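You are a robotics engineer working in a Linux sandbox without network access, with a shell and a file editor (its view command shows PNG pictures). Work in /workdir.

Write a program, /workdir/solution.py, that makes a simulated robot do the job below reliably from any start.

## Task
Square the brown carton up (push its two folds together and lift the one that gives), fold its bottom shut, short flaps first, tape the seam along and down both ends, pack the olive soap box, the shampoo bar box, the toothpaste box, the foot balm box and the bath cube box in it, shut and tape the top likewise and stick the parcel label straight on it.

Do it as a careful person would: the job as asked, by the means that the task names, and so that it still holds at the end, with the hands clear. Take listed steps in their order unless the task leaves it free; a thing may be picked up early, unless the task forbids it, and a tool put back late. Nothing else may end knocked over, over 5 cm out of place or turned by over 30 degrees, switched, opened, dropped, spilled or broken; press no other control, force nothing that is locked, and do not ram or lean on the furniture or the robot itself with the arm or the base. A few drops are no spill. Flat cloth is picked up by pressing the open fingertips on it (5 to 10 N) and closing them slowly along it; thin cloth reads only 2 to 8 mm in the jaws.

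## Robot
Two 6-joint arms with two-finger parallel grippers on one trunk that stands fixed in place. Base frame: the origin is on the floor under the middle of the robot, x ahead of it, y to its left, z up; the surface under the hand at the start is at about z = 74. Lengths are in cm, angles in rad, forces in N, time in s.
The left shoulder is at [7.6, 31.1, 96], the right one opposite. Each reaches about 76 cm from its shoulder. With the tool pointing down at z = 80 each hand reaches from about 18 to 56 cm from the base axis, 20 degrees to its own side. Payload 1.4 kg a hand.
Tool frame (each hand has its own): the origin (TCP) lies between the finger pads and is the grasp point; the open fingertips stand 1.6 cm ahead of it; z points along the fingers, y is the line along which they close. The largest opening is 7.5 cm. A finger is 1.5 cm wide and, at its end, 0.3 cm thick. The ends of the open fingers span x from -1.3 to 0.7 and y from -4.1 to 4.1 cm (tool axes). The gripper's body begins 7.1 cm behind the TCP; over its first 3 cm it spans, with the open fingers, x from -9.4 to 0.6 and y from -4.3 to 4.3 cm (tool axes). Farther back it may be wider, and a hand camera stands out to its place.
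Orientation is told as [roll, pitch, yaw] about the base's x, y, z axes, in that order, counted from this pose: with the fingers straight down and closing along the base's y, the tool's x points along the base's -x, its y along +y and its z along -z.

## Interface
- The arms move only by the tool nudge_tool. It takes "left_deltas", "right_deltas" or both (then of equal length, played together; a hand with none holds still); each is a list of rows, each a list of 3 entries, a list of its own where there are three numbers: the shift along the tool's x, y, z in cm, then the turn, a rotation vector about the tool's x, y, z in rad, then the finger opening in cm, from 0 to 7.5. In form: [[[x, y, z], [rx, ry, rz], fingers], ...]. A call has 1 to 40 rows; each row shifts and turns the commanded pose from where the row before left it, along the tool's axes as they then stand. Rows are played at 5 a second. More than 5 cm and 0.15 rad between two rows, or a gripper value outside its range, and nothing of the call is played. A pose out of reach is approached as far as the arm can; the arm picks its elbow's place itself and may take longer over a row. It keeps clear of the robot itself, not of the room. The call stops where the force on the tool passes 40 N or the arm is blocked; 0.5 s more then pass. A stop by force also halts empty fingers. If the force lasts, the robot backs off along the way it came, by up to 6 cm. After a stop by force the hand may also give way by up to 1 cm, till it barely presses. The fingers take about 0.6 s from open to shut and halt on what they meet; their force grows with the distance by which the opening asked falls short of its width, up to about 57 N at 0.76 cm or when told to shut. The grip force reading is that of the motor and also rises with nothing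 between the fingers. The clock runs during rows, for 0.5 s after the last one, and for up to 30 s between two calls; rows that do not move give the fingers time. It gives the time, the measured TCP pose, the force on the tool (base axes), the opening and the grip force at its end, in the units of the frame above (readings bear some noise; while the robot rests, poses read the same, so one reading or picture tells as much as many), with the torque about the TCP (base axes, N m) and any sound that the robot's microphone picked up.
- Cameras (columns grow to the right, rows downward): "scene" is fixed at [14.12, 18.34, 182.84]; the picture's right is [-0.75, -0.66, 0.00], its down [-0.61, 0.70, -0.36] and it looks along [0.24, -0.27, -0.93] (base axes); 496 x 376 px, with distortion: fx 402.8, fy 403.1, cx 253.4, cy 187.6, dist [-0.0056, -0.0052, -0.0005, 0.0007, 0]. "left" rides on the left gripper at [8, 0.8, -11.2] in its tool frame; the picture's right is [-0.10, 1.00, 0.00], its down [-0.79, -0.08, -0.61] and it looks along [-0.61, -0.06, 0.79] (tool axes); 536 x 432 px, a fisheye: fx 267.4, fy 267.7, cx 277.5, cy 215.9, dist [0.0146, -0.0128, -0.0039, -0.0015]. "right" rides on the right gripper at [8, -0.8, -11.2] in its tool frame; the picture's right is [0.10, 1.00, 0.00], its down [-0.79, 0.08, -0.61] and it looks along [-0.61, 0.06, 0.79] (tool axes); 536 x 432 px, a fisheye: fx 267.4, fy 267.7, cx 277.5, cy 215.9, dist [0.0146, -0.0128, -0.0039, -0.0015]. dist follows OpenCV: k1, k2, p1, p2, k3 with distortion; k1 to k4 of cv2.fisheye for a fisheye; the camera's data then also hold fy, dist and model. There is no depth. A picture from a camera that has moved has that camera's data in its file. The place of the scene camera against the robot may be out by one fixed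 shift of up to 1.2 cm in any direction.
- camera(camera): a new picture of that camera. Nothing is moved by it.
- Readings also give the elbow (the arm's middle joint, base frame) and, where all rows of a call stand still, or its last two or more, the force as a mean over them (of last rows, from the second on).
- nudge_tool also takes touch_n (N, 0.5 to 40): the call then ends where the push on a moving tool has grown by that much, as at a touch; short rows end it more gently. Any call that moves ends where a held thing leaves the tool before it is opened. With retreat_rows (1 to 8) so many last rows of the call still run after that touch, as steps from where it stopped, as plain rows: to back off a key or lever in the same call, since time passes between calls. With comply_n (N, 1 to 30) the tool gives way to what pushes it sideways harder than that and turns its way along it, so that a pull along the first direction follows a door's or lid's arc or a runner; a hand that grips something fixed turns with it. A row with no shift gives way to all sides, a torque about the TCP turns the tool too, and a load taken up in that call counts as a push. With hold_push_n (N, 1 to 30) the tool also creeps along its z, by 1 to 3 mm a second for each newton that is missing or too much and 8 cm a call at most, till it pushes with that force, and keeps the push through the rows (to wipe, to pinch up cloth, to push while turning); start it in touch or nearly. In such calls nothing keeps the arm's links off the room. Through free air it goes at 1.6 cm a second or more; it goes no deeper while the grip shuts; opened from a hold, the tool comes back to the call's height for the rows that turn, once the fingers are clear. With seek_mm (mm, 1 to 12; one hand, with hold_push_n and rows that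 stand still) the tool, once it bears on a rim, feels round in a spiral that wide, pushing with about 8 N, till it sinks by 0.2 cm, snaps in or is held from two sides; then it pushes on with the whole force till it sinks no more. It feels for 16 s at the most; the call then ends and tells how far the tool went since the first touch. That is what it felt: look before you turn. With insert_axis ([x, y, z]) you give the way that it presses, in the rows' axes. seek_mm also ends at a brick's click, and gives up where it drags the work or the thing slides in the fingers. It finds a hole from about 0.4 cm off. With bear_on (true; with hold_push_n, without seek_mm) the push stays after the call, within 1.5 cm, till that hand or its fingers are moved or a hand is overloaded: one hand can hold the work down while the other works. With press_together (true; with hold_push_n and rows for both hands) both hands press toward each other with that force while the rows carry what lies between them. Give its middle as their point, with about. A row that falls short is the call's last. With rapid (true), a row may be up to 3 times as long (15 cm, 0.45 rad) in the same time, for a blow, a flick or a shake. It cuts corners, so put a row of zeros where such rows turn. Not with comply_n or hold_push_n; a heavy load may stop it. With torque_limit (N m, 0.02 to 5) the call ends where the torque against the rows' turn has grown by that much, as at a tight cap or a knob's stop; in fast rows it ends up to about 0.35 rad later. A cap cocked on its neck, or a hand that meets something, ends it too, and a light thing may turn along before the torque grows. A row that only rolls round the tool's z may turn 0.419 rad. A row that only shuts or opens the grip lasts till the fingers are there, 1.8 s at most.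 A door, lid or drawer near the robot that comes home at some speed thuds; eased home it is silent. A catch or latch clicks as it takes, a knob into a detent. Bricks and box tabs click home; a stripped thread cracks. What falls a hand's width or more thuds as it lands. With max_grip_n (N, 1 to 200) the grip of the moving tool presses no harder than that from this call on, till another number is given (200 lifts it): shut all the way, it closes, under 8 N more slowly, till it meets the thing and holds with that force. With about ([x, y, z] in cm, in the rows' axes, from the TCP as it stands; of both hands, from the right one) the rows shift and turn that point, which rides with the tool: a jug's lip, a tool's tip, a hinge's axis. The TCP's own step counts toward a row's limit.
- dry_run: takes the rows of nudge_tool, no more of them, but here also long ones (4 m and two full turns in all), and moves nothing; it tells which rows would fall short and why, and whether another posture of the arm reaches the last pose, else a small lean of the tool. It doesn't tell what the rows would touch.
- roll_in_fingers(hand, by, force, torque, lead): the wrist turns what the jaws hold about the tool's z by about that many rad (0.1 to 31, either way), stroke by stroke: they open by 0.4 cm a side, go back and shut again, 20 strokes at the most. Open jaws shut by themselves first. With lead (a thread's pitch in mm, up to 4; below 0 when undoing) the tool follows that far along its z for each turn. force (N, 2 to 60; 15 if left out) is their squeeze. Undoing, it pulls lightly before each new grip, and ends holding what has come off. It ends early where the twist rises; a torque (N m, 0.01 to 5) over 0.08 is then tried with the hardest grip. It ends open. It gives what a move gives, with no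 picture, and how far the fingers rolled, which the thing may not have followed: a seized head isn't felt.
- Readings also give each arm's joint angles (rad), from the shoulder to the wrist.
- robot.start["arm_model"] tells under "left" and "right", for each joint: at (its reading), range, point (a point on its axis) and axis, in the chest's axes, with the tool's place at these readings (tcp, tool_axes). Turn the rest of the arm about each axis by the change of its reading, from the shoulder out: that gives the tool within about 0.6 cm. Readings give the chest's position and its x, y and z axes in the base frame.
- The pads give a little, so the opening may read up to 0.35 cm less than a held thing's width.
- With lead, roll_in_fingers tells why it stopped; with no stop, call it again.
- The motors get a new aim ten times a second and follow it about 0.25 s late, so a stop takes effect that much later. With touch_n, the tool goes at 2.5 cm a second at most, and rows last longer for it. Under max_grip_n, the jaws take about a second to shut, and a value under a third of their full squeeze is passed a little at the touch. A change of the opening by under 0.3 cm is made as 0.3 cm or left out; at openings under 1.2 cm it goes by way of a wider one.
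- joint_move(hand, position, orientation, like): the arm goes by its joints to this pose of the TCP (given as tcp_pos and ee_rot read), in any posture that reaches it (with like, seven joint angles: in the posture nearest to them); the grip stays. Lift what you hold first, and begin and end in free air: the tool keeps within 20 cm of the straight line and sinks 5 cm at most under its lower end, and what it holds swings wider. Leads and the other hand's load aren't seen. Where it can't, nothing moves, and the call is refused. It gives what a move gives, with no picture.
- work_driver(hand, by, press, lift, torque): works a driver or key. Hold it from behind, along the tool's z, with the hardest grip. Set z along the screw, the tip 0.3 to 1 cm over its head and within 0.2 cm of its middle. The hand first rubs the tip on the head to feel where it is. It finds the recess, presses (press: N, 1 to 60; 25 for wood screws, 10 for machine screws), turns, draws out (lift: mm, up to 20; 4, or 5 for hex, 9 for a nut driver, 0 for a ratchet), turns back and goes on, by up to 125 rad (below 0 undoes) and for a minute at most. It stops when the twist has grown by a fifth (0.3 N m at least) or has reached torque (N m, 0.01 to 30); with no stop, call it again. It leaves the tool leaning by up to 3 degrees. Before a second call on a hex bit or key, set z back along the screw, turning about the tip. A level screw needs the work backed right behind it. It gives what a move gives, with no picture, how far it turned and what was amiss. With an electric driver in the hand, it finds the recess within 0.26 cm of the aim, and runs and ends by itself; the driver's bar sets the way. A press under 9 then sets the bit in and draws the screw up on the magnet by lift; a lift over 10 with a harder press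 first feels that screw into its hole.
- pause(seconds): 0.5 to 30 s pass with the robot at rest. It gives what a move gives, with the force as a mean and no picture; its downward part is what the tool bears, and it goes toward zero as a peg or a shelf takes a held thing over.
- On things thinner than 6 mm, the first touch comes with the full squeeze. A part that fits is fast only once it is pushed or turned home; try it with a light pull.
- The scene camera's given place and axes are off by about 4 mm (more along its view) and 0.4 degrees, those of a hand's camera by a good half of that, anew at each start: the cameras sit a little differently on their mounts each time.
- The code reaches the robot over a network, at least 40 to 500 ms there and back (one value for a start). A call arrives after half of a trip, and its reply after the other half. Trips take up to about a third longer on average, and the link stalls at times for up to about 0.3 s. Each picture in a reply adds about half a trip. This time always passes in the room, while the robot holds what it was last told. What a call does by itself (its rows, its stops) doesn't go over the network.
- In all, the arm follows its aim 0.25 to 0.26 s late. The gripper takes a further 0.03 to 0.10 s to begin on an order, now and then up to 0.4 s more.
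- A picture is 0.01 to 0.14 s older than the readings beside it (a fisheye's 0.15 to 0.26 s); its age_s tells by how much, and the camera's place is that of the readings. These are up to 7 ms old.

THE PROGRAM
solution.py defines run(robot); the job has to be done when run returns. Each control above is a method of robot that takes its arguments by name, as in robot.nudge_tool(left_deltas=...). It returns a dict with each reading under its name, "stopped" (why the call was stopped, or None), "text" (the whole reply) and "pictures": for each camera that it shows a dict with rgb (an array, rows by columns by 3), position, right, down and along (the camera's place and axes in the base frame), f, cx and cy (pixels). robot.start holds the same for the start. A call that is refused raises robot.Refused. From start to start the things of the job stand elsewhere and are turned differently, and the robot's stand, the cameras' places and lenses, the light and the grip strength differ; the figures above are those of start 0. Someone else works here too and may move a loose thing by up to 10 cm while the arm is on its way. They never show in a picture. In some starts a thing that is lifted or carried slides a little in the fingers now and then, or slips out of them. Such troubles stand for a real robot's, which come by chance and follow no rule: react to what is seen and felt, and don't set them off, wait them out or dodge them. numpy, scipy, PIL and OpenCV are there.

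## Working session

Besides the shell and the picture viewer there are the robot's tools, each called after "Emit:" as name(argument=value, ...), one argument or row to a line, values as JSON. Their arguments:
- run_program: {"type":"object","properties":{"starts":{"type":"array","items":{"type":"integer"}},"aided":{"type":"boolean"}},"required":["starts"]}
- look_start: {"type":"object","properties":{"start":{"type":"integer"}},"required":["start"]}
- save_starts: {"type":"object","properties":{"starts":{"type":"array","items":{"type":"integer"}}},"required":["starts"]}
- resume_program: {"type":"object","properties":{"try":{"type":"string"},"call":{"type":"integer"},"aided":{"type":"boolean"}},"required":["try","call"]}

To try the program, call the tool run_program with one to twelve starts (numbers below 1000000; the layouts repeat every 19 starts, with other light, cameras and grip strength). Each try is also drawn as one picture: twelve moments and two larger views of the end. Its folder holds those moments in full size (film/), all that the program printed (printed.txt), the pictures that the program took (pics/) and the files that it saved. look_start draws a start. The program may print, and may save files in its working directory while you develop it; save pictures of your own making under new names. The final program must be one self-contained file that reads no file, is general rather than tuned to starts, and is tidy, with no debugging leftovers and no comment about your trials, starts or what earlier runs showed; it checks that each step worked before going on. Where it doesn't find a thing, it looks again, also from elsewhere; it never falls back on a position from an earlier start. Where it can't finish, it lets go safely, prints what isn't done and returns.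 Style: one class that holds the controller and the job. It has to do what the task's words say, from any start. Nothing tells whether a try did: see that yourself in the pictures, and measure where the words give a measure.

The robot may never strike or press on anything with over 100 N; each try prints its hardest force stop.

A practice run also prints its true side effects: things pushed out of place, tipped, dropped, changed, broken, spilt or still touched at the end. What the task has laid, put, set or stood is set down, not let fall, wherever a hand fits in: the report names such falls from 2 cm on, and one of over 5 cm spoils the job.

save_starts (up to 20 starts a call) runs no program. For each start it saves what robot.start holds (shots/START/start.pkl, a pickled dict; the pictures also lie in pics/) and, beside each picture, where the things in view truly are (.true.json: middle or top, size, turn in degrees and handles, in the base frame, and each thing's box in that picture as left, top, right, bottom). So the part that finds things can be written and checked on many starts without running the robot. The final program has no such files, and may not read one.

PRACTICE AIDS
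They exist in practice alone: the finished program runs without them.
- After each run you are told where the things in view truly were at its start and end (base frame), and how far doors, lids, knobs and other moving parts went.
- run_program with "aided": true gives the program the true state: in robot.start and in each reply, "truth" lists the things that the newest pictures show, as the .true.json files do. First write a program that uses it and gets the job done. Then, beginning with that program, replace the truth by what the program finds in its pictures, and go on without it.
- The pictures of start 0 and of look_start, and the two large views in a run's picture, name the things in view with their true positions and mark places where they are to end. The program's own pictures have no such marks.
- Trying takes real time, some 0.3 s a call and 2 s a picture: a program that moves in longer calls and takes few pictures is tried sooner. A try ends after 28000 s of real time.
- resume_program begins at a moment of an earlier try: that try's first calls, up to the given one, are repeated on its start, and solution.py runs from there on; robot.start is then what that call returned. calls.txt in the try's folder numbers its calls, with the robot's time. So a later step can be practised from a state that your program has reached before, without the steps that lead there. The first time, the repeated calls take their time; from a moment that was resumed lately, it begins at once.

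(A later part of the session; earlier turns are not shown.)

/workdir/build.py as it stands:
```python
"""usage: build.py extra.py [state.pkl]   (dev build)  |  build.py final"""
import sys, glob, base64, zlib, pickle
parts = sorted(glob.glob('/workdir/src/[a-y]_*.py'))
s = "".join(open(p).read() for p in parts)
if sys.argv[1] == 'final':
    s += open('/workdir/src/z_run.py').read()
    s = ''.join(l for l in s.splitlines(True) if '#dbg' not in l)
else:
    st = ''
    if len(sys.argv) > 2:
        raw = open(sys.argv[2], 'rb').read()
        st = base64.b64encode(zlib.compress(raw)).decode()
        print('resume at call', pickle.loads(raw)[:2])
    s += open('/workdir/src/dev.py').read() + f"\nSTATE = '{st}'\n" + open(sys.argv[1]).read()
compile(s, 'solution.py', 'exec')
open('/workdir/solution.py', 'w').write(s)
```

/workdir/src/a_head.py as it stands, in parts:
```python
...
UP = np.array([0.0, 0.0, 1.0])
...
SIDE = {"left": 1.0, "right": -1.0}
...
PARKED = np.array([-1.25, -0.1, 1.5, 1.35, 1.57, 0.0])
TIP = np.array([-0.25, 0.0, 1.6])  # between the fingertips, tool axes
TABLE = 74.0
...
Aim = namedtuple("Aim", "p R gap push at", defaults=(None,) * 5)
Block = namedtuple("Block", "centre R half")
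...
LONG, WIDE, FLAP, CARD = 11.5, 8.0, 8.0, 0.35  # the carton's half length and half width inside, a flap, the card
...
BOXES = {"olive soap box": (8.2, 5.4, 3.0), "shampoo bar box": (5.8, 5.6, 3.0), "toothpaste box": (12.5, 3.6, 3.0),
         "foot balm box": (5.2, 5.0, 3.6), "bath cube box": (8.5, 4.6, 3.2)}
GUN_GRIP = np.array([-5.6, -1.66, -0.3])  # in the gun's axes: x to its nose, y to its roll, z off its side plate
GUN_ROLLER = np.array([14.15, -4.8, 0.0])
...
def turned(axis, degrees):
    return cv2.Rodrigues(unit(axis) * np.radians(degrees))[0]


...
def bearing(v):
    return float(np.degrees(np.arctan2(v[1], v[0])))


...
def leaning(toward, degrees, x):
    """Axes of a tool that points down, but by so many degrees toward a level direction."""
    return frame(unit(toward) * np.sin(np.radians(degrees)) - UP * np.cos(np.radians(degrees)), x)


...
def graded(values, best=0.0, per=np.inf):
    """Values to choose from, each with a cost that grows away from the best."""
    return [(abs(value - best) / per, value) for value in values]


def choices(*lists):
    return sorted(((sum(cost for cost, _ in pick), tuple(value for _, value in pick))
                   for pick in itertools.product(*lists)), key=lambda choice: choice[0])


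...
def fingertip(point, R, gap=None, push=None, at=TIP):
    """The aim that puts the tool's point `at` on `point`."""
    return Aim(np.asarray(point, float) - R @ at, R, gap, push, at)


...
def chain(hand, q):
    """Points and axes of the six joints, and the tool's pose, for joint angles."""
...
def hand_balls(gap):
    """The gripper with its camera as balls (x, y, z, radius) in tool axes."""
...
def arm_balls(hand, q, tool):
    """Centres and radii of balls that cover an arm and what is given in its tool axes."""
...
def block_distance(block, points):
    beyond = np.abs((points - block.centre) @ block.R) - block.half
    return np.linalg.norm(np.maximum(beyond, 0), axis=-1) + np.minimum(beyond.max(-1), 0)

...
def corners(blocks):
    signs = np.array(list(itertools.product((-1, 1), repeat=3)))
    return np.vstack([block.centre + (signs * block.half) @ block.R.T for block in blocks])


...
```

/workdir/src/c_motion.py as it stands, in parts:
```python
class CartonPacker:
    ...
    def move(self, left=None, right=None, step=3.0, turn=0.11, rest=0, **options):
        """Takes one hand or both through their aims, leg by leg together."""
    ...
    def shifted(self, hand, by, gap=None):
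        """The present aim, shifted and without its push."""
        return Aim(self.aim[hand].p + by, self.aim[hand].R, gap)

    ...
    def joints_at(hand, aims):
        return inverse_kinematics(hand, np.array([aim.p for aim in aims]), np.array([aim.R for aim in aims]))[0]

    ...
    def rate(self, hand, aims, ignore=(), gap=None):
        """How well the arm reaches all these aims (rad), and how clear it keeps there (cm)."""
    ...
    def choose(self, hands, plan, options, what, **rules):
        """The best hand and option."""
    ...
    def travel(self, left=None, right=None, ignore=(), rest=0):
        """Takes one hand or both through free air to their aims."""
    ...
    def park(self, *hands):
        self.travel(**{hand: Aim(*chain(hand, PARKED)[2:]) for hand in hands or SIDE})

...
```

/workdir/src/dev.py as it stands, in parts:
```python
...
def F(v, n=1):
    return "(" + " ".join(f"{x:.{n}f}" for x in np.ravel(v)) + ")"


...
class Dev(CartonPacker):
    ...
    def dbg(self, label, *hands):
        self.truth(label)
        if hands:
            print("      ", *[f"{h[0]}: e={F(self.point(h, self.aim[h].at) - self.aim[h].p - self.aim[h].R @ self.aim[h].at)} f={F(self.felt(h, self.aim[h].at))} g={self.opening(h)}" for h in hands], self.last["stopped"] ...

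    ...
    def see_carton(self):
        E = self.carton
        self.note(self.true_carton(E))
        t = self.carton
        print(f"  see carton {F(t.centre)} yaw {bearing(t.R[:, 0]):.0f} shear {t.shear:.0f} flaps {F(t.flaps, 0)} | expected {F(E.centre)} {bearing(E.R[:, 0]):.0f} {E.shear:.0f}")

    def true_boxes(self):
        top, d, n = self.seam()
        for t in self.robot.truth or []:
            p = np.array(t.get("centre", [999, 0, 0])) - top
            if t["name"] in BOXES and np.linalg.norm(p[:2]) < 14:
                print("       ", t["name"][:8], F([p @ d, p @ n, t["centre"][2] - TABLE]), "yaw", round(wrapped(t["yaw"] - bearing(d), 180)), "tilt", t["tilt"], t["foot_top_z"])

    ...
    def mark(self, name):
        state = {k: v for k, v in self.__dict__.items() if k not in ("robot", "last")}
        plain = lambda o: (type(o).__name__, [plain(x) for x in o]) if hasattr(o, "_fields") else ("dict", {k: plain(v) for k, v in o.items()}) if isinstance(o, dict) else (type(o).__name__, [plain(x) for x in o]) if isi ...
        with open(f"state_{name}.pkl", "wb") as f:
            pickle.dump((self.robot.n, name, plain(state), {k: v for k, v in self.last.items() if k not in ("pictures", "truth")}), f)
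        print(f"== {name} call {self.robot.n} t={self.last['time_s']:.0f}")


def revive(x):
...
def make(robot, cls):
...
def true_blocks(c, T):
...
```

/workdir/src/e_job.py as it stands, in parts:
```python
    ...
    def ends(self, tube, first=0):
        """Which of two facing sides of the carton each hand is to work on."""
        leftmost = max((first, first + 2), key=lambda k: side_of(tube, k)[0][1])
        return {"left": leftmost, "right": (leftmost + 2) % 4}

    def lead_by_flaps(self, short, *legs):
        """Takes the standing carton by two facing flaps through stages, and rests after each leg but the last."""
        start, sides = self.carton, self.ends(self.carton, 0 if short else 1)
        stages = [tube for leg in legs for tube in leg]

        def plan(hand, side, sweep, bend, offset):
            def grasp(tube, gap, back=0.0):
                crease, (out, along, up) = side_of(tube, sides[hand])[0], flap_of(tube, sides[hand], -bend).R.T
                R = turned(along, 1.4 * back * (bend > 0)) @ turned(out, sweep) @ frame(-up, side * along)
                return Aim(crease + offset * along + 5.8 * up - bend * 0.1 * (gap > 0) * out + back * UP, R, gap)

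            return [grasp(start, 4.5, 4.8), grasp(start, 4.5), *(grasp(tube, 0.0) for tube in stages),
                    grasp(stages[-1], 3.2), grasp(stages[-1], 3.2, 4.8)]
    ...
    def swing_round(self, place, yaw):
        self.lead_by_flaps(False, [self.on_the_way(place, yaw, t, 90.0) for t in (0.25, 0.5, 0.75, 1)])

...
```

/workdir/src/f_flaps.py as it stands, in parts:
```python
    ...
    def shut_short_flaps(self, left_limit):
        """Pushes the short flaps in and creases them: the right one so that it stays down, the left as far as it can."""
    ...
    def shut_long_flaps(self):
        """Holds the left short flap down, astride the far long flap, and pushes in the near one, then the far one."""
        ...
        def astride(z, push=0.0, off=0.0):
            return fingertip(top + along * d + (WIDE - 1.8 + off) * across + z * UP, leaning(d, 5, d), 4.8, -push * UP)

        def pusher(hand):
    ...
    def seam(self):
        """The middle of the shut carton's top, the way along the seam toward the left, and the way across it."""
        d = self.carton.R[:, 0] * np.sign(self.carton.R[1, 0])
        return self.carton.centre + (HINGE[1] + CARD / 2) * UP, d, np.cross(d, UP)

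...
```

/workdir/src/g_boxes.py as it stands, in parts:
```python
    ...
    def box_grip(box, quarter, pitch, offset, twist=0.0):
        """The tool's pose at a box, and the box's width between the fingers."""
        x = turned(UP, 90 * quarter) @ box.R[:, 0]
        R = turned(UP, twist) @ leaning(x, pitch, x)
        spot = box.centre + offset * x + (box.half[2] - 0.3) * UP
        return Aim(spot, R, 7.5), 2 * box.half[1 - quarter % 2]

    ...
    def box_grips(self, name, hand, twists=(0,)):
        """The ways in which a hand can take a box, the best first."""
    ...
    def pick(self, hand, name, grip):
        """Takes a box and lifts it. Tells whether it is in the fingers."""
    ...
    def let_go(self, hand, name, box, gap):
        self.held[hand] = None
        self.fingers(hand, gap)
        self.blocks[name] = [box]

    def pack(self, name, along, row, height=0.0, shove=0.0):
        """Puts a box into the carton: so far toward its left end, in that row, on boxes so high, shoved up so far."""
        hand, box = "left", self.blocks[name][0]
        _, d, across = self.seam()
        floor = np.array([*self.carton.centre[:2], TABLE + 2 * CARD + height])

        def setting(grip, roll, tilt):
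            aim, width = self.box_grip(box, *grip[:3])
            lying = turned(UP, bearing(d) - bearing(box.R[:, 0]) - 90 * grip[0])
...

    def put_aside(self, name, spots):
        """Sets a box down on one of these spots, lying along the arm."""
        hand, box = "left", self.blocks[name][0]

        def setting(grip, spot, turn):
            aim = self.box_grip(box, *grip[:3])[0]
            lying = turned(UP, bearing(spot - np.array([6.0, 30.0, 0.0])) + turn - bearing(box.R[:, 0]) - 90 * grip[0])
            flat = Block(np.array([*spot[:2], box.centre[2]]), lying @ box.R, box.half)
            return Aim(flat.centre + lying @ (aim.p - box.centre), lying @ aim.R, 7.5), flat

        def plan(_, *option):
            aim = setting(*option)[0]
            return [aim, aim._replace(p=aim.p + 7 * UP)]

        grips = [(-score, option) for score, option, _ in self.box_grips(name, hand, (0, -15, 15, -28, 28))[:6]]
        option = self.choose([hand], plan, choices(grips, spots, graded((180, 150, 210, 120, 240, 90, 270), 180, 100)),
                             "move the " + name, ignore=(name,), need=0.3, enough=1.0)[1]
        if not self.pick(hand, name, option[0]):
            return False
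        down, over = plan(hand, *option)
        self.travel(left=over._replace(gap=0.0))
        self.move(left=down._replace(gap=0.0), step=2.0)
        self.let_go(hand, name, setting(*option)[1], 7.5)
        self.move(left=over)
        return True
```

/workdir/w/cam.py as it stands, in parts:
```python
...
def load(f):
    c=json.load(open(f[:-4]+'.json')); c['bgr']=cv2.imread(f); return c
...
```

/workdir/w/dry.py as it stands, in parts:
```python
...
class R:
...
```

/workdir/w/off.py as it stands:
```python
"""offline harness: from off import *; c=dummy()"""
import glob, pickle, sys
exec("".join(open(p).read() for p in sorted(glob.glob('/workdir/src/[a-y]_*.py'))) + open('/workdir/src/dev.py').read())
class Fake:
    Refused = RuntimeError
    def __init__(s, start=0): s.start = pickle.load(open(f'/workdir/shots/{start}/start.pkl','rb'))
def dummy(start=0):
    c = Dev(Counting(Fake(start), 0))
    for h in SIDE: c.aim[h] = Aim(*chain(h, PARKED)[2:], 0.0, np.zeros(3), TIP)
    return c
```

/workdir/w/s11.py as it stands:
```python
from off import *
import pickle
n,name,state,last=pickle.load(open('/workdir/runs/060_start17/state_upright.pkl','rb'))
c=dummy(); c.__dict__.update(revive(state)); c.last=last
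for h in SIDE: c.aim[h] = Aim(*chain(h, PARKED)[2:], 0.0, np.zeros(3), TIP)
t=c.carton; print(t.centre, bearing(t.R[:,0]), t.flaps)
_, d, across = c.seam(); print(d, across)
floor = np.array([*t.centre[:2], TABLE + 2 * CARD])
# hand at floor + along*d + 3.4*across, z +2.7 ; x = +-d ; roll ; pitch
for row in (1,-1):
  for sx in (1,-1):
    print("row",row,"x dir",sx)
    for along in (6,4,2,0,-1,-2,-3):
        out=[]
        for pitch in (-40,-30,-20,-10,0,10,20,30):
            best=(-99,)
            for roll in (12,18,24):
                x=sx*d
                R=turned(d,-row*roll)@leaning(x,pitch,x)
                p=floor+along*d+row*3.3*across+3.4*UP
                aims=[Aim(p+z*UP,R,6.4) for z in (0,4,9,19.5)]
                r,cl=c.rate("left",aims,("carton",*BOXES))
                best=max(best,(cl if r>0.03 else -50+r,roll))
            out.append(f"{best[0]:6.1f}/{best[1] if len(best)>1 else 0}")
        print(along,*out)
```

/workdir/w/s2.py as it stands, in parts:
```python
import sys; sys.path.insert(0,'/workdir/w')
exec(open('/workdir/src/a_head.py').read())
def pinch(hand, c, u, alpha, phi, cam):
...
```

```bash
cd /workdir && python3 build.py w/e35.py runs/060_start17/state_upright.pkl && python3 w/dry.py 2>&1 | tail -20; cat >> w/s11.py <<'EOF'
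print({k:(F(v[0].centre), round(bearing(v[0].R[:,0]))) for k,v in c.blocks.items() if k in BOXES})
for b in c.blocks["walls"]+c.blocks["short flaps"]+c.blocks["long flaps"]:
    print(F([(b.centre-floor)@d,(b.centre-floor)@across,b.centre[2]]),F(b.half), F(b.R[:,2]))
EOF
cd w && python3 s11.py | tail -14
```

```text
resume at call (133, 'upright')
  see carton (40.9 -4.9 79.3) yaw -44 shear 90 flaps (1 1 -1 1) | expected (40.9 -4.9 79.3) -44 90
there is no way to pack the foot balm box
   choose move the foot balm box [(np.float64(-0.71), 'left', ((3, -50, 0, 0), array([40., 38.,  0.]), 180))]
       l: e=(0.0 0.0 0.0) f=(-0.0 0.0 0.0) g=5.2 
Traceback (most recent call last):
  File "<string>", line 1314, in run
  File "<string>", line 1104, in pack
  File "<string>", line 439, in choose
Trouble: there is no way to pack the foot balm box

During handling of the above exception, another exception occurred:

Traceback (most recent call last):
  File "/workdir/w/dry.py", line 31, in <module>
    g["run"](r); print("calls", r.n, "time", round(r.t))
    ~~~~~~~~^^^
  File "<string>", line 1319, in run
  File "<string>", line 1104, in pack
  File "<string>", line 439, in choose
Trouble: there is no way to pack the foot balm box
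-3  -51.5/24  -51.2/24  -50.9/24  -51.0/24  -51.0/24  -51.0/12  -51.0/24  -50.9/24
{'olive soap box': ('(37.2 25.6 75.5)', -82), 'shampoo bar box': ('(47.0 14.9 75.5)', 52), 'toothpaste box': ('(51.0 26.6 75.5)', 82), 'foot balm box': ('(61.7 2.4 75.8)', -160), 'bath cube box': ('(64.6 19.1 75.6)', -110)}
(-11.7 0.0 79.3) (0.2 8.0 4.7) (-0.0 -0.0 1.0)
(-0.0 8.2 79.3) (0.2 11.5 5.1) (-0.0 -0.0 1.0)
(11.7 -0.0 79.3) (0.2 8.0 4.7) (-0.0 -0.0 1.0)
(0.0 -8.2 79.3) (0.2 11.5 5.1) (-0.0 -0.0 1.0)
(-7.7 -0.0 74.6) (0.2 7.7 4.0) (-0.7 0.7 -0.0)
(-0.0 4.2 74.2) (0.2 11.5 4.0) (-0.7 -0.7 -0.0)
(7.7 0.0 74.6) (0.2 7.7 4.0) (0.7 -0.7 -0.0)
(0.0 -4.2 74.2) (0.2 11.5 4.0) (0.7 0.7 0.0)
(-11.6 -0.0 88.0) (0.2 7.7 4.0) (-0.0 0.0 1.0)
(11.8 -0.0 88.0) (0.2 7.7 4.0) (-0.0 0.0 1.0)
(-0.0 8.1 88.4) (0.2 11.5 4.0) (-0.0 -0.0 1.0)
(0.0 -8.1 88.4) (0.2 11.5 4.0) (0.0 0.0 1.0)
```

```bash
cd /workdir && python3 w/dry.py 2>&1 | head -8; cat > w/s11.py <<'EOF'
from off import *
import pickle
n,name,state,last=pickle.load(open('/workdir/runs/060_start17/state_upright.pkl','rb'))
c=dummy(); c.__dict__.update(revive(state)); c.last=last
for h in SIDE: c.aim[h] = Aim(*chain(h, PARKED)[2:], 0.0, np.zeros(3), TIP)
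t=c.carton
_, d, across = c.seam()
floor = np.array([*t.centre[:2], TABLE + 2 * CARD])
def worst(aims):
    q=c.joints_at("left",aims); cen,rad=arm_balls("left",q,hand_balls(aims[0].gap))
    out=[]
    for nm in ("walls","short flaps","long flaps"):
        for k,b in enumerate(c.blocks[nm]):
            dd=block_distance(b,cen)-rad; i=np.unravel_index(dd.argmin(),dd.shape)
            out.append((round(dd.min(),1),nm,k,i[0], F(hand_balls(aims[0].gap)[i[1]-13]) if i[1]>=13 else i[1]))
    return sorted(out)[:3]
for along,pitch in ((8.7,-20),(8.7,-28),(8.7,-12),(6,-30),(0,-20),(-2,-20),(-2,-30)):
    x=d; row=1; roll=18
    R=turned(d,-row*roll)@leaning(x,pitch,x)
    p=floor+along*d+row*3.3*across+3.4*UP
    print(along,pitch,F(R[:,2]@np.column_stack([d,across,UP]),2),worst([Aim(p+z*UP,R,6.4) for z in (0,4,9,19.5)]))
EOF
cd w && python3 s11.py
```

```text
   choose pack the olive soap box [(np.float64(-1.25), 'left', ((2, -20, np.float64(2.0999999999999996), 0), 18, 8))]
       l: e=(0.0 0.0 0.0) f=(0.0 -0.0 -0.0) g=5.4 
       l: e=(0.0 0.0 0.0) f=(0.0 -0.0 -0.0) g=5.4 
  see carton (40.9 -4.9 79.3) yaw -44 shear 90 flaps (1 1 -1 1) | expected (40.9 -4.9 79.3) -44 90
there is no way to pack the bath cube box
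   choose move the bath cube box [(np.float64(-1.63), 'left', ((0, -50, 0, -28), array([40., 38.,  0.]), 180))]
       l: e=(0.0 0.0 0.0) f=(0.0 0.0 -0.0) g=4.6 
   choose pack the bath cube box [(np.float64(-1.25), 'left', ((0, -20, 2.2, 0), 18, 8))]
8.7 -20 (-0.34 0.29 -0.89) [(np.float64(-0.9), 'short flaps', 1, np.int64(0), np.int64(10)), (np.float64(-0.5), 'walls', 2, np.int64(0), '(-0.9 -3.3 -8.0 1.6)'), (np.float64(0.3), 'long flaps', 0, np.int64(1), '(-0.9 4.7 -5.6 1.5)')]
8.7 -28 (-0.47 0.27 -0.84) [(np.float64(-2.7), 'short flaps', 1, np.int64(0), '(-4.4 0.0 -14.5 3.0)'), (np.float64(-1.4), 'walls', 2, np.int64(0), '(-0.9 -3.3 -8.0 1.6)'), (np.float64(0.3), 'long flaps', 0, np.int64(1), '(-0.9 4.7 -5.6 1.5)')]
8.7 -12 (-0.21 0.30 -0.93) [(np.float64(-0.1), 'short flaps', 1, np.int64(0), '(1.0 0.0 -15.4 1.0)'), (np.float64(0.4), 'long flaps', 0, np.int64(1), '(-0.9 4.7 -5.6 1.5)'), (np.float64(0.5), 'walls', 2, np.int64(0), '(-0.9 -3.3 -8.0 1.6)')]
6 -30 (-0.50 0.27 -0.82) [(np.float64(-1.5), 'short flaps', 1, np.int64(0), np.int64(10)), (np.float64(0.3), 'long flaps', 0, np.int64(1), '(-0.9 4.7 -5.6 1.5)'), (np.float64(0.4), 'walls', 1, np.int64(0), '(-0.9 4.7 -5.6 1.5)')]
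0 -20 (-0.34 0.29 -0.89) [(np.float64(-1.5), 'short flaps', 1, np.int64(1), '(9.0 0.0 -11.7 2.0)'), (np.float64(-0.2), 'walls', 2, np.int64(0), '(9.0 0.0 -11.7 2.0)'), (np.float64(0.3), 'long flaps', 0, np.int64(1), '(-0.9 4.7 -5.6 1.5)')]
-2 -20 (-0.34 0.29 -0.89) [(np.float64(-0.9), 'short flaps', 1, np.int64(0), '(9.0 0.0 -11.7 2.0)'), (np.float64(-0.0), 'walls', 2, np.int64(0), '(9.0 0.0 -11.7 2.0)'), (np.float64(0.3), 'long flaps', 0, np.int64(1), '(-0.9 4.7 -5.6 1.5)')]
-2 -30 (-0.50 0.27 -0.82) [(np.float64(-2.1), 'short flaps', 1, np.int64(1), '(9.0 0.0 -11.7 2.0)'), (np.float64(-2.1), 'walls', 2, np.int64(0), '(9.0 0.0 -11.7 2.0)'), (np.float64(0.3), 'long flaps', 0, np.int64(1), '(-0.9 4.7 -5.6 1.5)')]
```

```bash
cd /workdir && cat > w/s12.py <<'EOF'
import json,glob,numpy as np,cv2
def truth(N):
    T={}
    for f in glob.glob(f'/workdir/shots/{N}/pics/*.true.json'):
        d=json.load(open(f)); d=d if isinstance(d,list) else d.get('things',d.get('truth'))
        for t in d: T[t['name'].replace('brown carton ','')]=t
    return T
if __name__=="__main__":
  tiles=[]
  for N in range(19):
    T=truth(N); im=np.full((400,560,3),255,np.uint8)
    P=lambda p:(int(280-4*p[1]),int(380-4*p[0]))
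    def rect(c,yaw,sx,sy,col,th=1):
        u=np.array([np.cos(np.radians(yaw)),np.sin(np.radians(yaw))]); v=np.array([-u[1],u[0]])
        pts=np.array([P(np.array(c[:2])+a*sx/2*u+b*sy/2*v) for a,b in((1,1),(1,-1),(-1,-1),(-1,1))])
        cv2.polylines(im,[pts],True,col,th) if th>0 else cv2.fillPoly(im,[pts],col)
    for s in(1,-1):
        cv2.circle(im,P((6,30*s)),4*50,(220,220,220)); cv2.circle(im,P((6,30*s)),4*64,(235,200,200)); cv2.circle(im,P((6,30*s)),4,(0,0,0),-1)
    cv2.circle(im,P((42,-4)),4*18,(0,0,255))
    cols={'olive':(0,160,0),'shampoo':(160,160,0),'toothpaste':(120,120,120),'foot':(0,140,255),'bath':(160,0,160)}
    for k,t in T.items():
        if 'box' in k: rect(t['centre'],t['yaw'],*t['size'][:2],cols[k.split()[0]],-1)
        elif k=='brown carton':
            u=np.array([np.cos(np.radians(t['yaw'])),np.sin(np.radians(t['yaw']))]); rect(np.array(t['centre'][:2])+8*u,t['yaw'],39,26,(40,90,150),2)
        elif 'centre' in t and 'flap' not in k and 'wall' not in k: rect(t['centre'],t['yaw'],*t['size'][:2],(200,80,0)); cv2.putText(im,k[:14],P(t['centre']),0,0.4,(0,0,0))
    cv2.putText(im,str(N),(5,25),0,0.9,(0,0,0),2); cv2.rectangle(im,(0,0),(559,399),(0,0,0))
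    tiles.append(cv2.resize(im,None,fx=.72,fy=.72,interpolation=cv2.INTER_AREA))
  tiles.append(tiles[0]*0+255)
  cv2.imwrite('/workdir/w/m.png',np.vstack([np.hstack(tiles[i:i+4]) for i in range(0,20,4)]))
EOF
python3 w/s12.py
```

```text
(no output)
```

View /workdir/w/m.png

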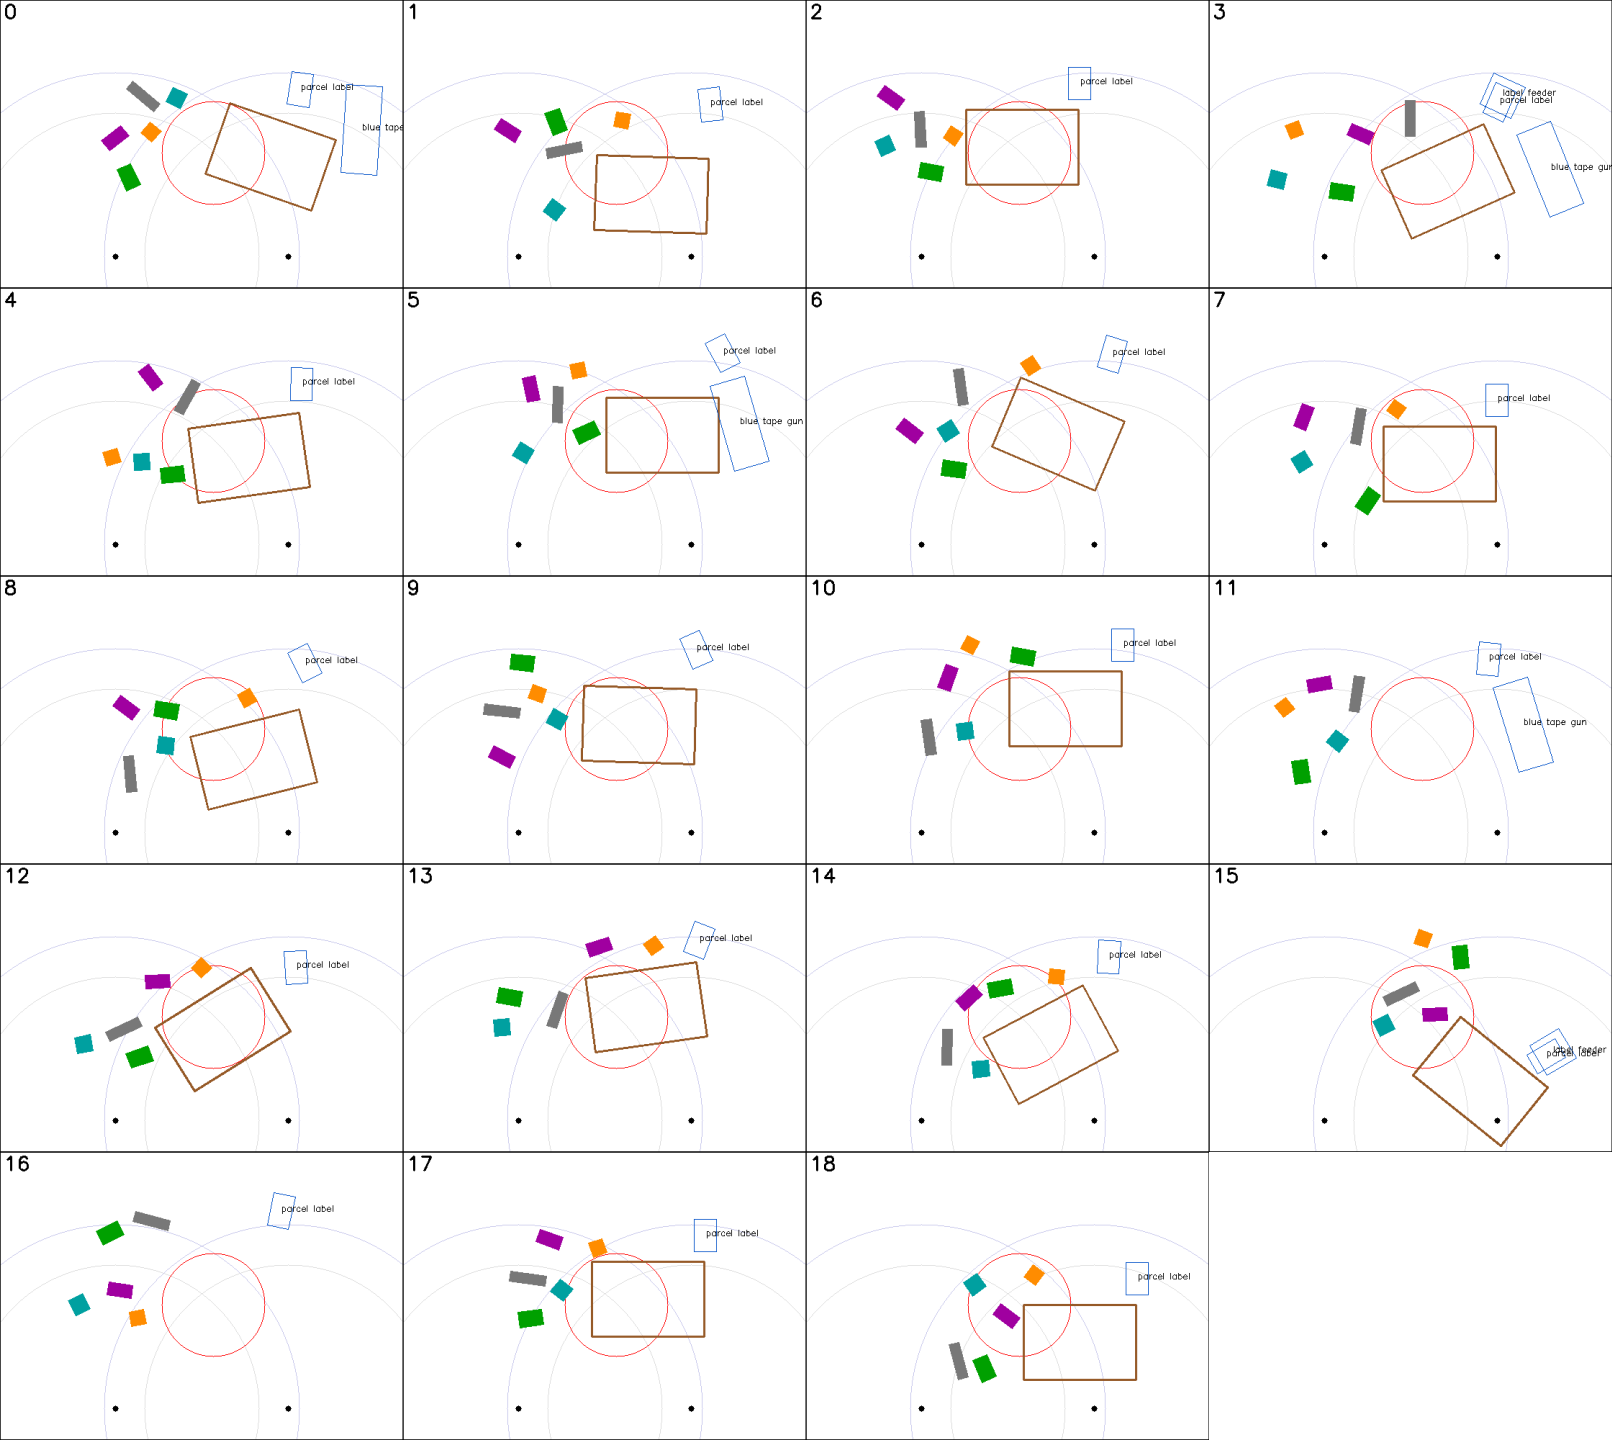

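```bash
cd /workdir && python3 - <<'EOF'
import re
p='src/g_boxes.py'; s=open(p).read()
a=s.index("    def pack("); b=s.index("    def put_aside(")
s=s[:a]+'''    def pack(self, name):
        """Sets a box down at its place in the carton, leaning so that the hand keeps to the carton's middle."""
        hand, box = "left", self.blocks[name][0]
        along, side, inner, roll, height = PLACES[name]
        _, d, across = self.seam()
        floor = np.array([*self.carton.centre[:2], TABLE + 2 * CARD + height])

        def setting(grip, tilt, up, share=1.0, back=0.0):
            aim, width = self.box_grip(box, *grip[:3])
            lying = turned(UP, bearing(d) - bearing(box.R[:, 0]) - 90 * grip[0])
            turn = turned(d, -side * roll * share) @ turned(across, tilt) @ lying
            low = ((corners([box]) - box.centre) @ turn[2]).min()
            aside = side * (inner + width / 2) * across
            centre = floor + (along - back) * d + share * aside * np.cos(np.radians(1.6 * roll)) + (up - low) * UP
            flat = Block(floor + along * d + aside + box.half[2] * UP, lying @ box.R, box.half)
            return Aim(centre + turn @ (aim.p - box.centre), turn @ aim.R, width + 1.1), flat

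        def plan(_, grip, tilt, back):
            return [setting(grip, tilt, *step)[0] for step in
                    ((0.5,), (2, 1, back), (4.5, 1, back), (7.5, 0.75, back), (10.5, 0.5, back), (19.3 - height, 0.3, back))]

        grips = [(-score, option) for score, option, _ in self.box_grips(name, hand)]
        options = choices(grips, graded((-8, -4, 0, 4, 8), 0, 30), graded((0, 0.8), 0.8, 3))
        option = self.choose([hand], plan, options, "pack the " + name, ignore=("carton", *BOXES), need=0.1, enough=1.4)[1]
        aims = plan(hand, *option)
        print("      clear", F([self.rate(hand, [a], ("carton", *BOXES))[1] for a in aims]), "tcp", F([(aims[0].p - floor) @ v for v in (d, across, UP)]))  #dbg
        if not self.pick(hand, name, option[0]):
            return False
        self.travel(left=aims[-1]._replace(gap=0.0))
        self.move(left=[aim._replace(gap=0.0) for aim in aims[-2::-1]], step=2.0)
        self.dbg("set " + name, hand)  #dbg
        self.let_go(hand, name, setting(*option[:2], 0)[1], aims[0].gap)
        self.move(left=[self.shifted(hand, 2.5 * UP), *aims[3:]])
        return True

'''+s[b:]
open(p,'w').write(s)
p='src/a_head.py'; s=open(p).read()
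s=s.replace('''GUN_GRIP =''','''# Where the boxes go, in this order: how far toward the carton's left end, on which side of its middle, the inner
# edge's distance from that, how far the box leans when it is let go, and on how high a box it lies.
PLACES = {"olive soap box": (5.8, 1, 1.6, 22, 0), "bath cube box": (5.9, -1, 0.4, 12, 0),
          "foot balm box": (-2.2, 1, 1.7, 22, 0), "shampoo bar box": (-2.5, -1, 0.0, 12, 0),
          "toothpaste box": (3.9, -1, -0.1, 0, 3.2)}
GUN_GRIP =''',1)
open(p,'w').write(s)
EOF
cat > w/e35.py <<'EOF'

FOLD, TAPE, PACK = (np.array([41.0, -4.0]), -90), (np.array([40.5, -7.0]), -31), (np.array([40.0, 0.0]), -41)
def run(robot):
    c, stage = make(robot, Dev)
    steps = ["upright", "placed", "packed", "fold2", "shorts2", "swung2", "longs2"]
    todo = steps[steps.index(stage) + 1 if stage else 0:]
    for step in todo:
        if step == "placed":
            for name, spot in (("foot balm box", (38, 40)), ("shampoo bar box", (30, 36)), ("bath cube box", (50, 38))):
                c.put_aside(name, [(0, np.array([*spot, 0.0]))])
            c.park(); true_blocks(c, c.truth("", "scene", True))
            c.swing_round(*PACK); c.park(); c.see_carton(); true_blocks(c, c.truth("", "scene", True))
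        if step == "packed":
            for name in PLACES:
                c.pack(name)
                c.park("left"); c.see_carton(); c.true_boxes()
        if step == "fold2":
            c.swing_round(*FOLD); c.see_carton(); c.true_boxes()
        if step == "shorts2":
            c.shut_short_flaps(106); c.see_carton()
        if step == "swung2":
            c.swing_round(*TAPE); c.see_carton()
        if step == "longs2":
            c.shut_long_flaps(); c.see_carton()
        c.mark(step)
EOF
python3 build.py w/e35.py runs/060_start17/state_upright.pkl && time python3 w/dry.py 2>&1 | grep -v "l: e=" | tail -40
```

```text
resume at call (133, 'upright')
   choose move the foot balm box [(np.float64(-0.71), 'left', ((3, -50, 0, 0), array([38., 40.,  0.]), 180))]
   choose move the shampoo bar box [(-0.0, 'left', ((1, 0, 0, 0), array([30., 36.,  0.]), 180))]
   choose move the bath cube box [(np.float64(-2.23), 'left', ((0, -50, 0, -28), array([50., 38.,  0.]), 120))]
   pair take the carton by its flaps -0.44 {'left': (1, -10, 0, 7), 'right': (-1, 0, 0, 0)} ['(0.28 5.36)', '(0.24 5.20)']
  see carton (40.0 0.0 79.3) yaw -41 shear 90 flaps (1 1 -1 1) | expected (40.0 0.0 79.3) -41 90
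== placed
   choose pack the olive soap box [(np.float64(-1.13), 'left', ((2, 0, np.float64(2.0999999999999996), 0), -8, 0.8))]
      clear (0.1 0.3 0.9 1.0 1.7 4.9) tcp (8.0 3.2 4.2)
  see carton (40.0 0.0 79.3) yaw -41 shear 90 flaps (1 1 -1 1) | expected (40.0 0.0 79.3) -41 90
   choose pack the bath cube box [(np.float64(-0.89), 'left', ((0, 0, 2.2, 0), -8, 0.8))]
      clear (0.6 0.8 1.0 1.2 2.1 5.3) tcp (8.3 -2.3 4.1)
  see carton (40.0 0.0 79.3) yaw -41 shear 90 flaps (1 1 -1 1) | expected (40.0 0.0 79.3) -41 90
   choose pack the foot balm box [(np.float64(-1.91), 'left', ((0, -10, 0, 0), -4, 0))]
      clear (0.1 0.2 0.2 1.5 2.2 4.4) tcp (-2.1 2.9 4.7)
  see carton (40.0 0.0 79.3) yaw -41 shear 90 flaps (1 1 -1 1) | expected (40.0 0.0 79.3) -41 90
   choose pack the shampoo bar box [(np.float64(-1.66), 'left', ((2, -20, 0, 0), 4, 0))]
      clear (0.3 0.3 0.4 0.7 1.5 4.8) tcp (-2.6 -2.4 3.9)
  see carton (40.0 0.0 79.3) yaw -41 shear 90 flaps (1 1 -1 1) | expected (40.0 0.0 79.3) -41 90
   choose pack the toothpaste box [(np.float64(-0.6), 'left', ((0, -10, 2.2, 0), 0, 0.8))]
      clear (0.9 0.9 0.8 1.6 3.3 5.4) tcp (6.1 -1.7 3.2)
  see carton (40.0 0.0 79.3) yaw -41 shear 90 flaps (1 1 -1 1) | expected (40.0 0.0 79.3) -41 90
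== packed
   pair take the carton by its flaps -1.08 {'left': (1, -40, 0, 3.5), 'right': (1, 0, 0, 7)} ['(0.24 6.17)', '(0.25 5.24)']
  see carton (41.0 -4.0 79.3) yaw -90 shear 90 flaps (1 1 -1 1) | expected (41.0 -4.0 79.3) -90 90
== fold2
   pair fold the short flaps -0.01 {'left': (180, 40, 0), 'right': (180, 40, 0)} ['(0.64 2.08)', '(0.54 1.97)']
  see carton (41.0 -4.0 79.3) yaw -90 shear 90 flaps (95 0 61 0) | expected (41.0 -4.0 79.3) -90 90
== shorts2
Traceback (most recent call last):
  File "/workdir/w/dry.py", line 31, in <module>
    g["run"](r); print("calls", r.n, "time", round(r.t))
    ~~~~~~~~^^^
  File "<string>", line 1328, in run
  File "<string>", line 734, in swing_round
  File "<string>", line 701, in lead_by_flaps
  File "<string>", line 460, in choose_pair
Trouble: there is no way to take the carton by its flaps
real	0m9.331s
user	0m9.076s
sys	0m0.239s
```

```bash
cd /workdir && python3 - <<'EOF'
p='src/e_job.py'; s=open(p).read()
s=s.replace('''        start, sides = self.carton, self.ends(self.carton, 0 if short else 1)
        stages = [tube for leg in legs for tube in leg]
''','''        start, stages = self.carton, [tube for leg in legs for tube in leg]
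        sides = self.ends(stages[len(stages) // 2 - 1], 0 if short else 1)
''')
open(p,'w').write(s)
EOF
python3 build.py w/e35.py runs/060_start17/state_upright.pkl && time python3 w/dry.py 2>&1 | grep -v "l: e=" | tail -16
```

```text
resume at call (133, 'upright')
== fold2
   pair fold the short flaps -0.01 {'left': (180, 40, 0), 'right': (180, 40, 0)} ['(0.64 2.08)', '(0.54 1.97)']
  see carton (41.0 -4.0 79.3) yaw -90 shear 90 flaps (95 0 61 0) | expected (41.0 -4.0 79.3) -90 90
== shorts2
   pair take the carton by its flaps -1.9 {'left': (1, -40, 0, 7), 'right': (1, 10, 5, 0)} ['(0.35 6.21)', '(0.10 5.09)']
   !! arms apart (cmd, aim) (1.3 1.3)
  see carton (40.5 -7.0 79.3) yaw -31 shear 90 flaps (95 0 61 0) | expected (40.5 -7.0 79.3) -31 90
== swung2
Traceback (most recent call last):
  File "/workdir/w/dry.py", line 31, in <module>
    g["run"](r); print("calls", r.n, "time", round(r.t))
    ~~~~~~~~^^^
  File "<string>", line 1330, in run
  File "<string>", line 860, in shut_long_flaps
  File "<string>", line 528, in travel
Trouble: the left arm does not reach far enough
real	0m10.258s
user	0m9.971s
sys	0m0.254s
```

```bash
cd /workdir && python3 - <<'EOF'
p='src/f_flaps.py'; s=open(p).read()
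s=s.replace('''            return fingertip(top + along * d + (WIDE - 1.8 + off) * across + z * UP, leaning(d, 5, d), 4.8, -push * UP)
''','''            R = leaning(-d, 6 + 1.5 * max(z, 0), d)
            return fingertip(top + along * d + (WIDE - 1.8 + off) * across + z * UP, R, 4.8, -push * UP)
''')
open(p,'w').write(s)
EOF
python3 build.py w/e35.py runs/060_start17/state_upright.pkl && time python3 w/dry.py 2>&1 | tail -16
```

```text
resume at call (133, 'upright')
  see carton (41.0 -4.0 79.3) yaw -90 shear 90 flaps (95 0 61 0) | expected (41.0 -4.0 79.3) -90 90
== shorts2
   pair take the carton by its flaps -1.9 {'left': (1, -40, 0, 7), 'right': (1, 10, 5, 0)} ['(0.35 6.21)', '(0.10 5.09)']
   !! arms apart (cmd, aim) (1.3 1.3)
       l: e=(0.0 0.0 0.0) f=(0.0 -0.0 0.0) g=3.6 r: e=(0.0 0.0 0.0) f=(0.0 0.0 -0.0) g=3.6 
       l: e=(0.0 0.0 0.0) f=(-0.0 0.0 0.0) g=3.6 r: e=(0.0 0.0 0.0) f=(0.0 0.0 -0.0) g=3.6 
  see carton (40.5 -7.0 79.3) yaw -31 shear 90 flaps (95 0 61 0) | expected (40.5 -7.0 79.3) -31 90
== swung2
       l: e=(-0.0 0.0 0.0) f=(0.0 0.0 -9.0) g=4.8 
   choose fold a long flap [(-0.2, 'right', (240, 40, 0))]
       l: e=(-0.0 0.0 0.0) f=(0.0 0.0 -9.0) g=4.8 r: e=(-0.0 -0.0 0.0) f=(0.0 0.0 -15.0) g=3.6 
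   choose fold a long flap [(-0.35, 'left', (210, 40, 15))]
       l: e=(-0.0 0.0 0.0) f=(0.0 -0.0 -15.0) g=3.6 r: e=(-0.0 -0.0 0.0) f=(0.0 0.0 -15.0) g=3.6 
  see carton (40.5 -7.0 79.3) yaw -31 shear 90 flaps (90 50 90 50) | expected (40.5 -7.0 79.3) -31 90
== longs2
calls 101 time 234
real	0m10.477s
user	0m10.452s
sys	0m0.103s
```

Emit:
resume_program(
  try="060_start17",
  call=133,
  aided=true,
)

```text
start 17: the program crashed; ended at 422 s after 55 calls; force stops 0; side effects: olive soap box was let fall 4 cm into its place; picture: runs/061_start17/film.png
truly, at the start (base frame, cm): brown carton middle [44.0, -7.0, 74.2], turned -90.0 degrees; olive soap box middle [37.2, 25.6, 75.5], turned -82.0 degrees; brown carton inside top [39.5, -7.0, 82.3], turned -90.0 degrees; shampoo bar box middle [47.0, 14.9, 75.5], turned 52.0 degrees; toothpaste box middle [51.0, 26.6, 75.5], turned 82.0 degrees; foot balm box middle [61.7, 2.4, 75.8], turned -160.0 degrees; bath cube box middle [64.6, 19.1, 75.6], turned -110.0 degrees; parcel label middle [66.0, -35.0, 81.5], turned -90.0 degrees; brown carton front bottom flap middle [34.9, -7.0, 74.2], turned to 0.0 degrees (shut 90.0, open 0.0); brown carton left bottom flap middle [35.3, -3.5, 74.8], turned to 0.0 degrees (shut 90.0, open 0.0); brown carton back bottom flap middle [34.9, -23.0, 75.1], turned to 0.0 degrees (shut 90.0, open 0.0); brown carton left wall middle [44.0, -3.5, 74.8], turned to 2.0 degrees (shut 90.0, open 0.0); brown carton back wall middle [44.0, -23.0, 75.1], turned to 178.0 degrees (shut 90.0, open 0.0); brown carton front top flap middle [53.1, -7.0, 74.2], turned to 0.0 degrees (shut 90.0, open 0.0); brown carton left top flap middle [52.7, -3.5, 74.8], turned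 to 0.0 degrees (shut 90.0, open 0.0); brown carton back top flap middle [53.1, -23.0, 75.1], turned to 0.0 degrees (shut 90.0, open 0.0)
truly, at the end (base frame, cm): brown carton middle [45.3, 5.8, 79.2], turned -40.0 degrees; olive soap box middle [38.3, 5.4, 76.3], turned -42.0 degrees; brown carton inside top [40.0, -0.5, 74.8], turned -40.0 degrees; shampoo bar box middle [29.9, 36.1, 75.5], turned 104.0 degrees; toothpaste box middle [51.0, 26.5, 75.5], turned 82.0 degrees; foot balm box middle [38.1, 40.1, 75.8], turned -72.0 degrees; bath cube box middle [34.1, -0.1, 76.4], turned 141.0 degrees; parcel label middle [66.0, -35.0, 81.5], turned -90.0 degrees
truly, parts that move: brown carton front bottom flap turns from 90 (shut) to 0 (open) degrees: 0 at the start, 0 to 90.5 on the way, 90.3 at the end; brown carton left bottom flap turns from 90 (shut) to 0 (open) degrees: 0 at the start, 0 to 99.2 on the way, 90.2 at the end; brown carton back bottom flap turns from 90 (shut) to 0 (open) degrees: 0 at the start, 0 to 90.5 on the way, 90.4 at the end; brown carton left wall turns from 90 (shut) to 0 (open) degrees: 2 at the start, 2 to 87.6 on the way, 87.6 at the end; brown carton back wall turns from 90 (shut) to 0 (open) degrees: 178 at the start, 92.4 to 178 on the way, 92.4 at the end; brown carton front top flap turns from 90 (shut) to 0 (open) degrees: 0 at the start, 0 to 1.4 on the way, 1 at the end; brown carton left top flap turns from 90 (shut) to 0 (open) degrees: 0 at the start, -6.8 to 0 on the way, -1 at the end; brown carton back top flap turns from 90 (shut) to 0 (open) degrees: 0 at the start, -7.5 to 0.8 on the way, 0.2 at the end
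([46.5, 1.0, 79.2], -43.0, 90) 
       l: e=(0.1 -0.0 0.2) f=(0.1 -0.3 -0.7) g=0.25 r: e=(0.0 -0.1 -0.1) f=(-0.1 -0.1 0.4) g=0.28 
  T163 led wall=88 bbf=90 ftf=1 lbf=98 ltf=-1 rtf=1 ([45.3, 5.8, 79.3], -40.0, 90) 
       l: e=(0.2 -0.3 0.2) f=(0.4 0.0 -0.9) g=0.25 r: e=(-0.1 -0.5 -0.0) f=(-0.2 0.2 -0.0) g=0.26 
  see carton (40.0 -0.5 79.3) yaw -40 shear 90 flaps (1 1 -1 1) | expected (40.0 0.0 79.3) -41 90
== placed call 168 t=371
   choose pack the olive soap box [(np.float64(-1.15), 'left', ((2, 0, np.float64(2.0999999999999996), 0), -8, 0.8))]
      clear (0.1 0.3 0.9 1.0 1.7 4.9) tcp (8.0 3.2 4.2)
  T171 picked olive soap box wall=88 bbf=90 fbf=90 ftf=1 lbf=98 ltf=-1 rbf=98 ([45.3, 5.8, 79.2], -40.0, 90) 
       l: e=(0.2 -0.0 0.2) f=(0.3 0.4 -1.6) g=5.42 
  T174 set olive soap box wall=88 bbf=90 fbf=90 ftf=1 lbf=98 ltf=-2 ([45.1, 5.9, 79.6], -40.0, 90) 
       l: e=(0.2 -0.1 2.2) f=(4.5 1.0 -10.8) g=5.42 
  see carton (40.0 -0.5 79.3) yaw -40 shear 90 flaps (1 1 -1 1) | expected (40.0 -0.5 79.3) -40 90
        olive so (5.1 3.4 2.4) yaw -2 tilt 1 [74.8, 78.0]
   choose pack the bath cube box [(np.float64(-0.89), 'left', ((0, 0, 2.2, 0), -8, 0.8))]
      clear (0.6 0.8 1.0 1.2 2.1 5.3) tcp (8.3 -2.3 4.1)
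  T181 picked bath cube box wall=88 bbf=90 fbf=90 ftf=1 lbf=91 ([45.3, 5.8, 79.2], -40.0, 90) 
       l: e=(0.2 0.0 0.3) f=(0.3 0.3 -1.3) g=4.58 
  T184 set bath cube box wall=88 bbf=90 fbf=90 ftf=1 lbf=91 ltf=-4 ([45.3, 5.8, 79.2], -40.0, 90) 
       l: e=(0.6 -0.4 2.0) f=(0.1 -2.7 -10.2) g=4.58 
  see carton (40.0 -0.5 79.3) yaw -40 shear 90 flaps (1 1 -1 1) | expected (40.0 -0.5 79.3) -40 90
        olive so (5.1 3.4 2.3) yaw -2 tilt 0 [74.7, 77.8]
        bath cub (4.8 -3.5 2.4) yaw 1 tilt 0 [74.7, 78.0]
Traceback (most recent call last):
  File "solution.py", line 1322, in run
    c.pack(name)
    ~~~~~~^^^^^^
  File "solution.py", line 1110, in pack
    option = self.choose([hand], plan, options, "pack the " + name, ignore=("carton", *BOXES), need=0.1, enough=1.4)[1]
             ~~~~~~~~~~~^^^^^^^^^^^^^^^^^^^^^^^^^^^^^^^^^^^^^^^^^^^^^^^^^^^^^^^^^^^^^^^^^^^^^^^^^^^^^^^^^^^^^^^^^^^^
  File "solution.py", line 444, in choose
    raise Trouble(f"there is no way to {what}")
<run_path>.Trouble: there is no way to pack the foot balm box
```

```bash
cd /workdir && ls runs/061_start17 runs/061_start17/film runs/061_start17/pics; head -30 runs/061_start17/printed.txt
```

```text
runs/061_start17:
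calls.txt
film
film.png
pics
printed.txt
solution.py
state_placed.pkl

runs/061_start17/film:
00_250s.png
01_265s.png
02_297s.png
03_297s.png
04_314s.png
05_349s.png
06_354s.png
07_371s.png
08_392s.png
09_396s.png
10_422s.png
11_422s.png

runs/061_start17/pics:
169_scene.json
169_scene.png
198_scene.json
198_scene.png
206_scene.json
206_scene.png
207_scene.json
207_scene.png
218_scene.json
218_scene.png
229_scene.json
229_scene.png
   choose move the foot balm box [(np.float64(-0.71), 'left', ((3, -50, 0, 0), array([38., 40.,  0.]), 180))]
  T136 picked foot balm box wall=88 bbf=90 fbf=90 ftf=1 lbf=99 rbf=99 rtf=1 ([46.6, 1.0, 79.2], -44.0, 90) 
       l: e=(0.2 0.1 0.2) f=(0.9 -0.9 -0.7) g=5.08 
   choose move the shampoo bar box [(-0.0, 'left', ((1, 0, 0, 0), array([30., 36.,  0.]), 180))]
  T144 picked shampoo bar box wall=88 bbf=90 fbf=90 ftf=1 lbf=99 ltf=-1 rbf=99 ([46.6, 1.0, 79.2], -44.0, 90) 
       l: e=(0.3 0.0 0.2) f=(0.3 -0.0 -1.1) g=5.72 
   choose move the bath cube box [(np.float64(-2.23), 'left', ((0, -50, 0, -28), array([50., 38.,  0.]), 120))]
  T152 picked bath cube box wall=88 fbf=90 ftf=1 lbf=99 rbf=99 rtf=1 ([46.6, 1.0, 79.2], -44.0, 90) 
       l: e=(0.3 -0.0 0.3) f=(0.4 0.1 -0.4) g=4.55 
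   pair take the carton by its flaps -0.44 {'left': (1, -10, 0, 7), 'right': (-1, 0, 0, 0)} ['(0.28 5.36)', '(0.24 5.20)']
  T162 gripped wall=88 bbf=90 ftf=1 lbf=98 ltf=-1 rtf=1 ([46.5, 1.0, 79.2], -43.0, 90) 
       l: e=(0.1 -0.0 0.2) f=(0.1 -0.3 -0.7) g=0.25 r: e=(0.0 -0.1 -0.1) f=(-0.1 -0.1 0.4) g=0.28 
  T163 led wall=88 bbf=90 ftf=1 lbf=98 ltf=-1 rtf=1 ([45.3, 5.8, 79.3], -40.0, 90) 
       l: e=(0.2 -0.3 0.2) f=(0.4 0.0 -0.9) g=0.25 r: e=(-0.1 -0.5 -0.0) f=(-0.2 0.2 -0.0) g=0.26 
  see carton (40.0 -0.5 79.3) yaw -40 shear 90 flaps (1 1 -1 1) | expected (40.0 0.0 79.3) -41 90
== placed call 168 t=371
   choose pack the olive soap box [(np.float64(-1.15), 'left', ((2, 0, np.float64(2.0999999999999996), 0), -8, 0.8))]
      clear (0.1 0.3 0.9 1.0 1.7 4.9) tcp (8.0 3.2 4.2)
  T171 picked olive soap box wall=88 bbf=90 fbf=90 ftf=1 lbf=98 ltf=-1 rbf=98 ([45.3, 5.8, 79.2], -40.0, 90) 
       l: e=(0.2 -0.0 0.2) f=(0.3 0.4 -1.6) g=5.42 
  T174 set olive soap box wall=88 bbf=90 fbf=90 ftf=1 lbf=98 ltf=-2 ([45.1, 5.9, 79.6], -40.0, 90) 
       l: e=(0.2 -0.1 2.2) f=(4.5 1.0 -10.8) g=5.42 
  see carton (40.0 -0.5 79.3) yaw -40 shear 90 flaps (1 1 -1 1) | expected (40.0 -0.5 79.3) -40 90
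        olive so (5.1 3.4 2.4) yaw -2 tilt 1 [74.8, 78.0]
   choose pack the bath cube box [(np.float64(-0.89), 'left', ((0, 0, 2.2, 0), -8, 0.8))]
      clear (0.6 0.8 1.0 1.2 2.1 5.3) tcp (8.3 -2.3 4.1)
  T181 picked bath cube box wall=88 bbf=90 fbf=90 ftf=1 lbf=91 ([45.3, 5.8, 79.2], -40.0, 90) 
       l: e=(0.2 0.0 0.3) f=(0.3 0.3 -1.3) g=4.58 
  T184 set bath cube box wall=88 bbf=90 fbf=90 ftf=1 lbf=91 ltf=-4 ([45.3, 5.8, 79.2], -40.0, 90) 
       l: e=(0.6 -0.4 2.0) f=(0.1 -2.7 -10.2) g=4.58 
```

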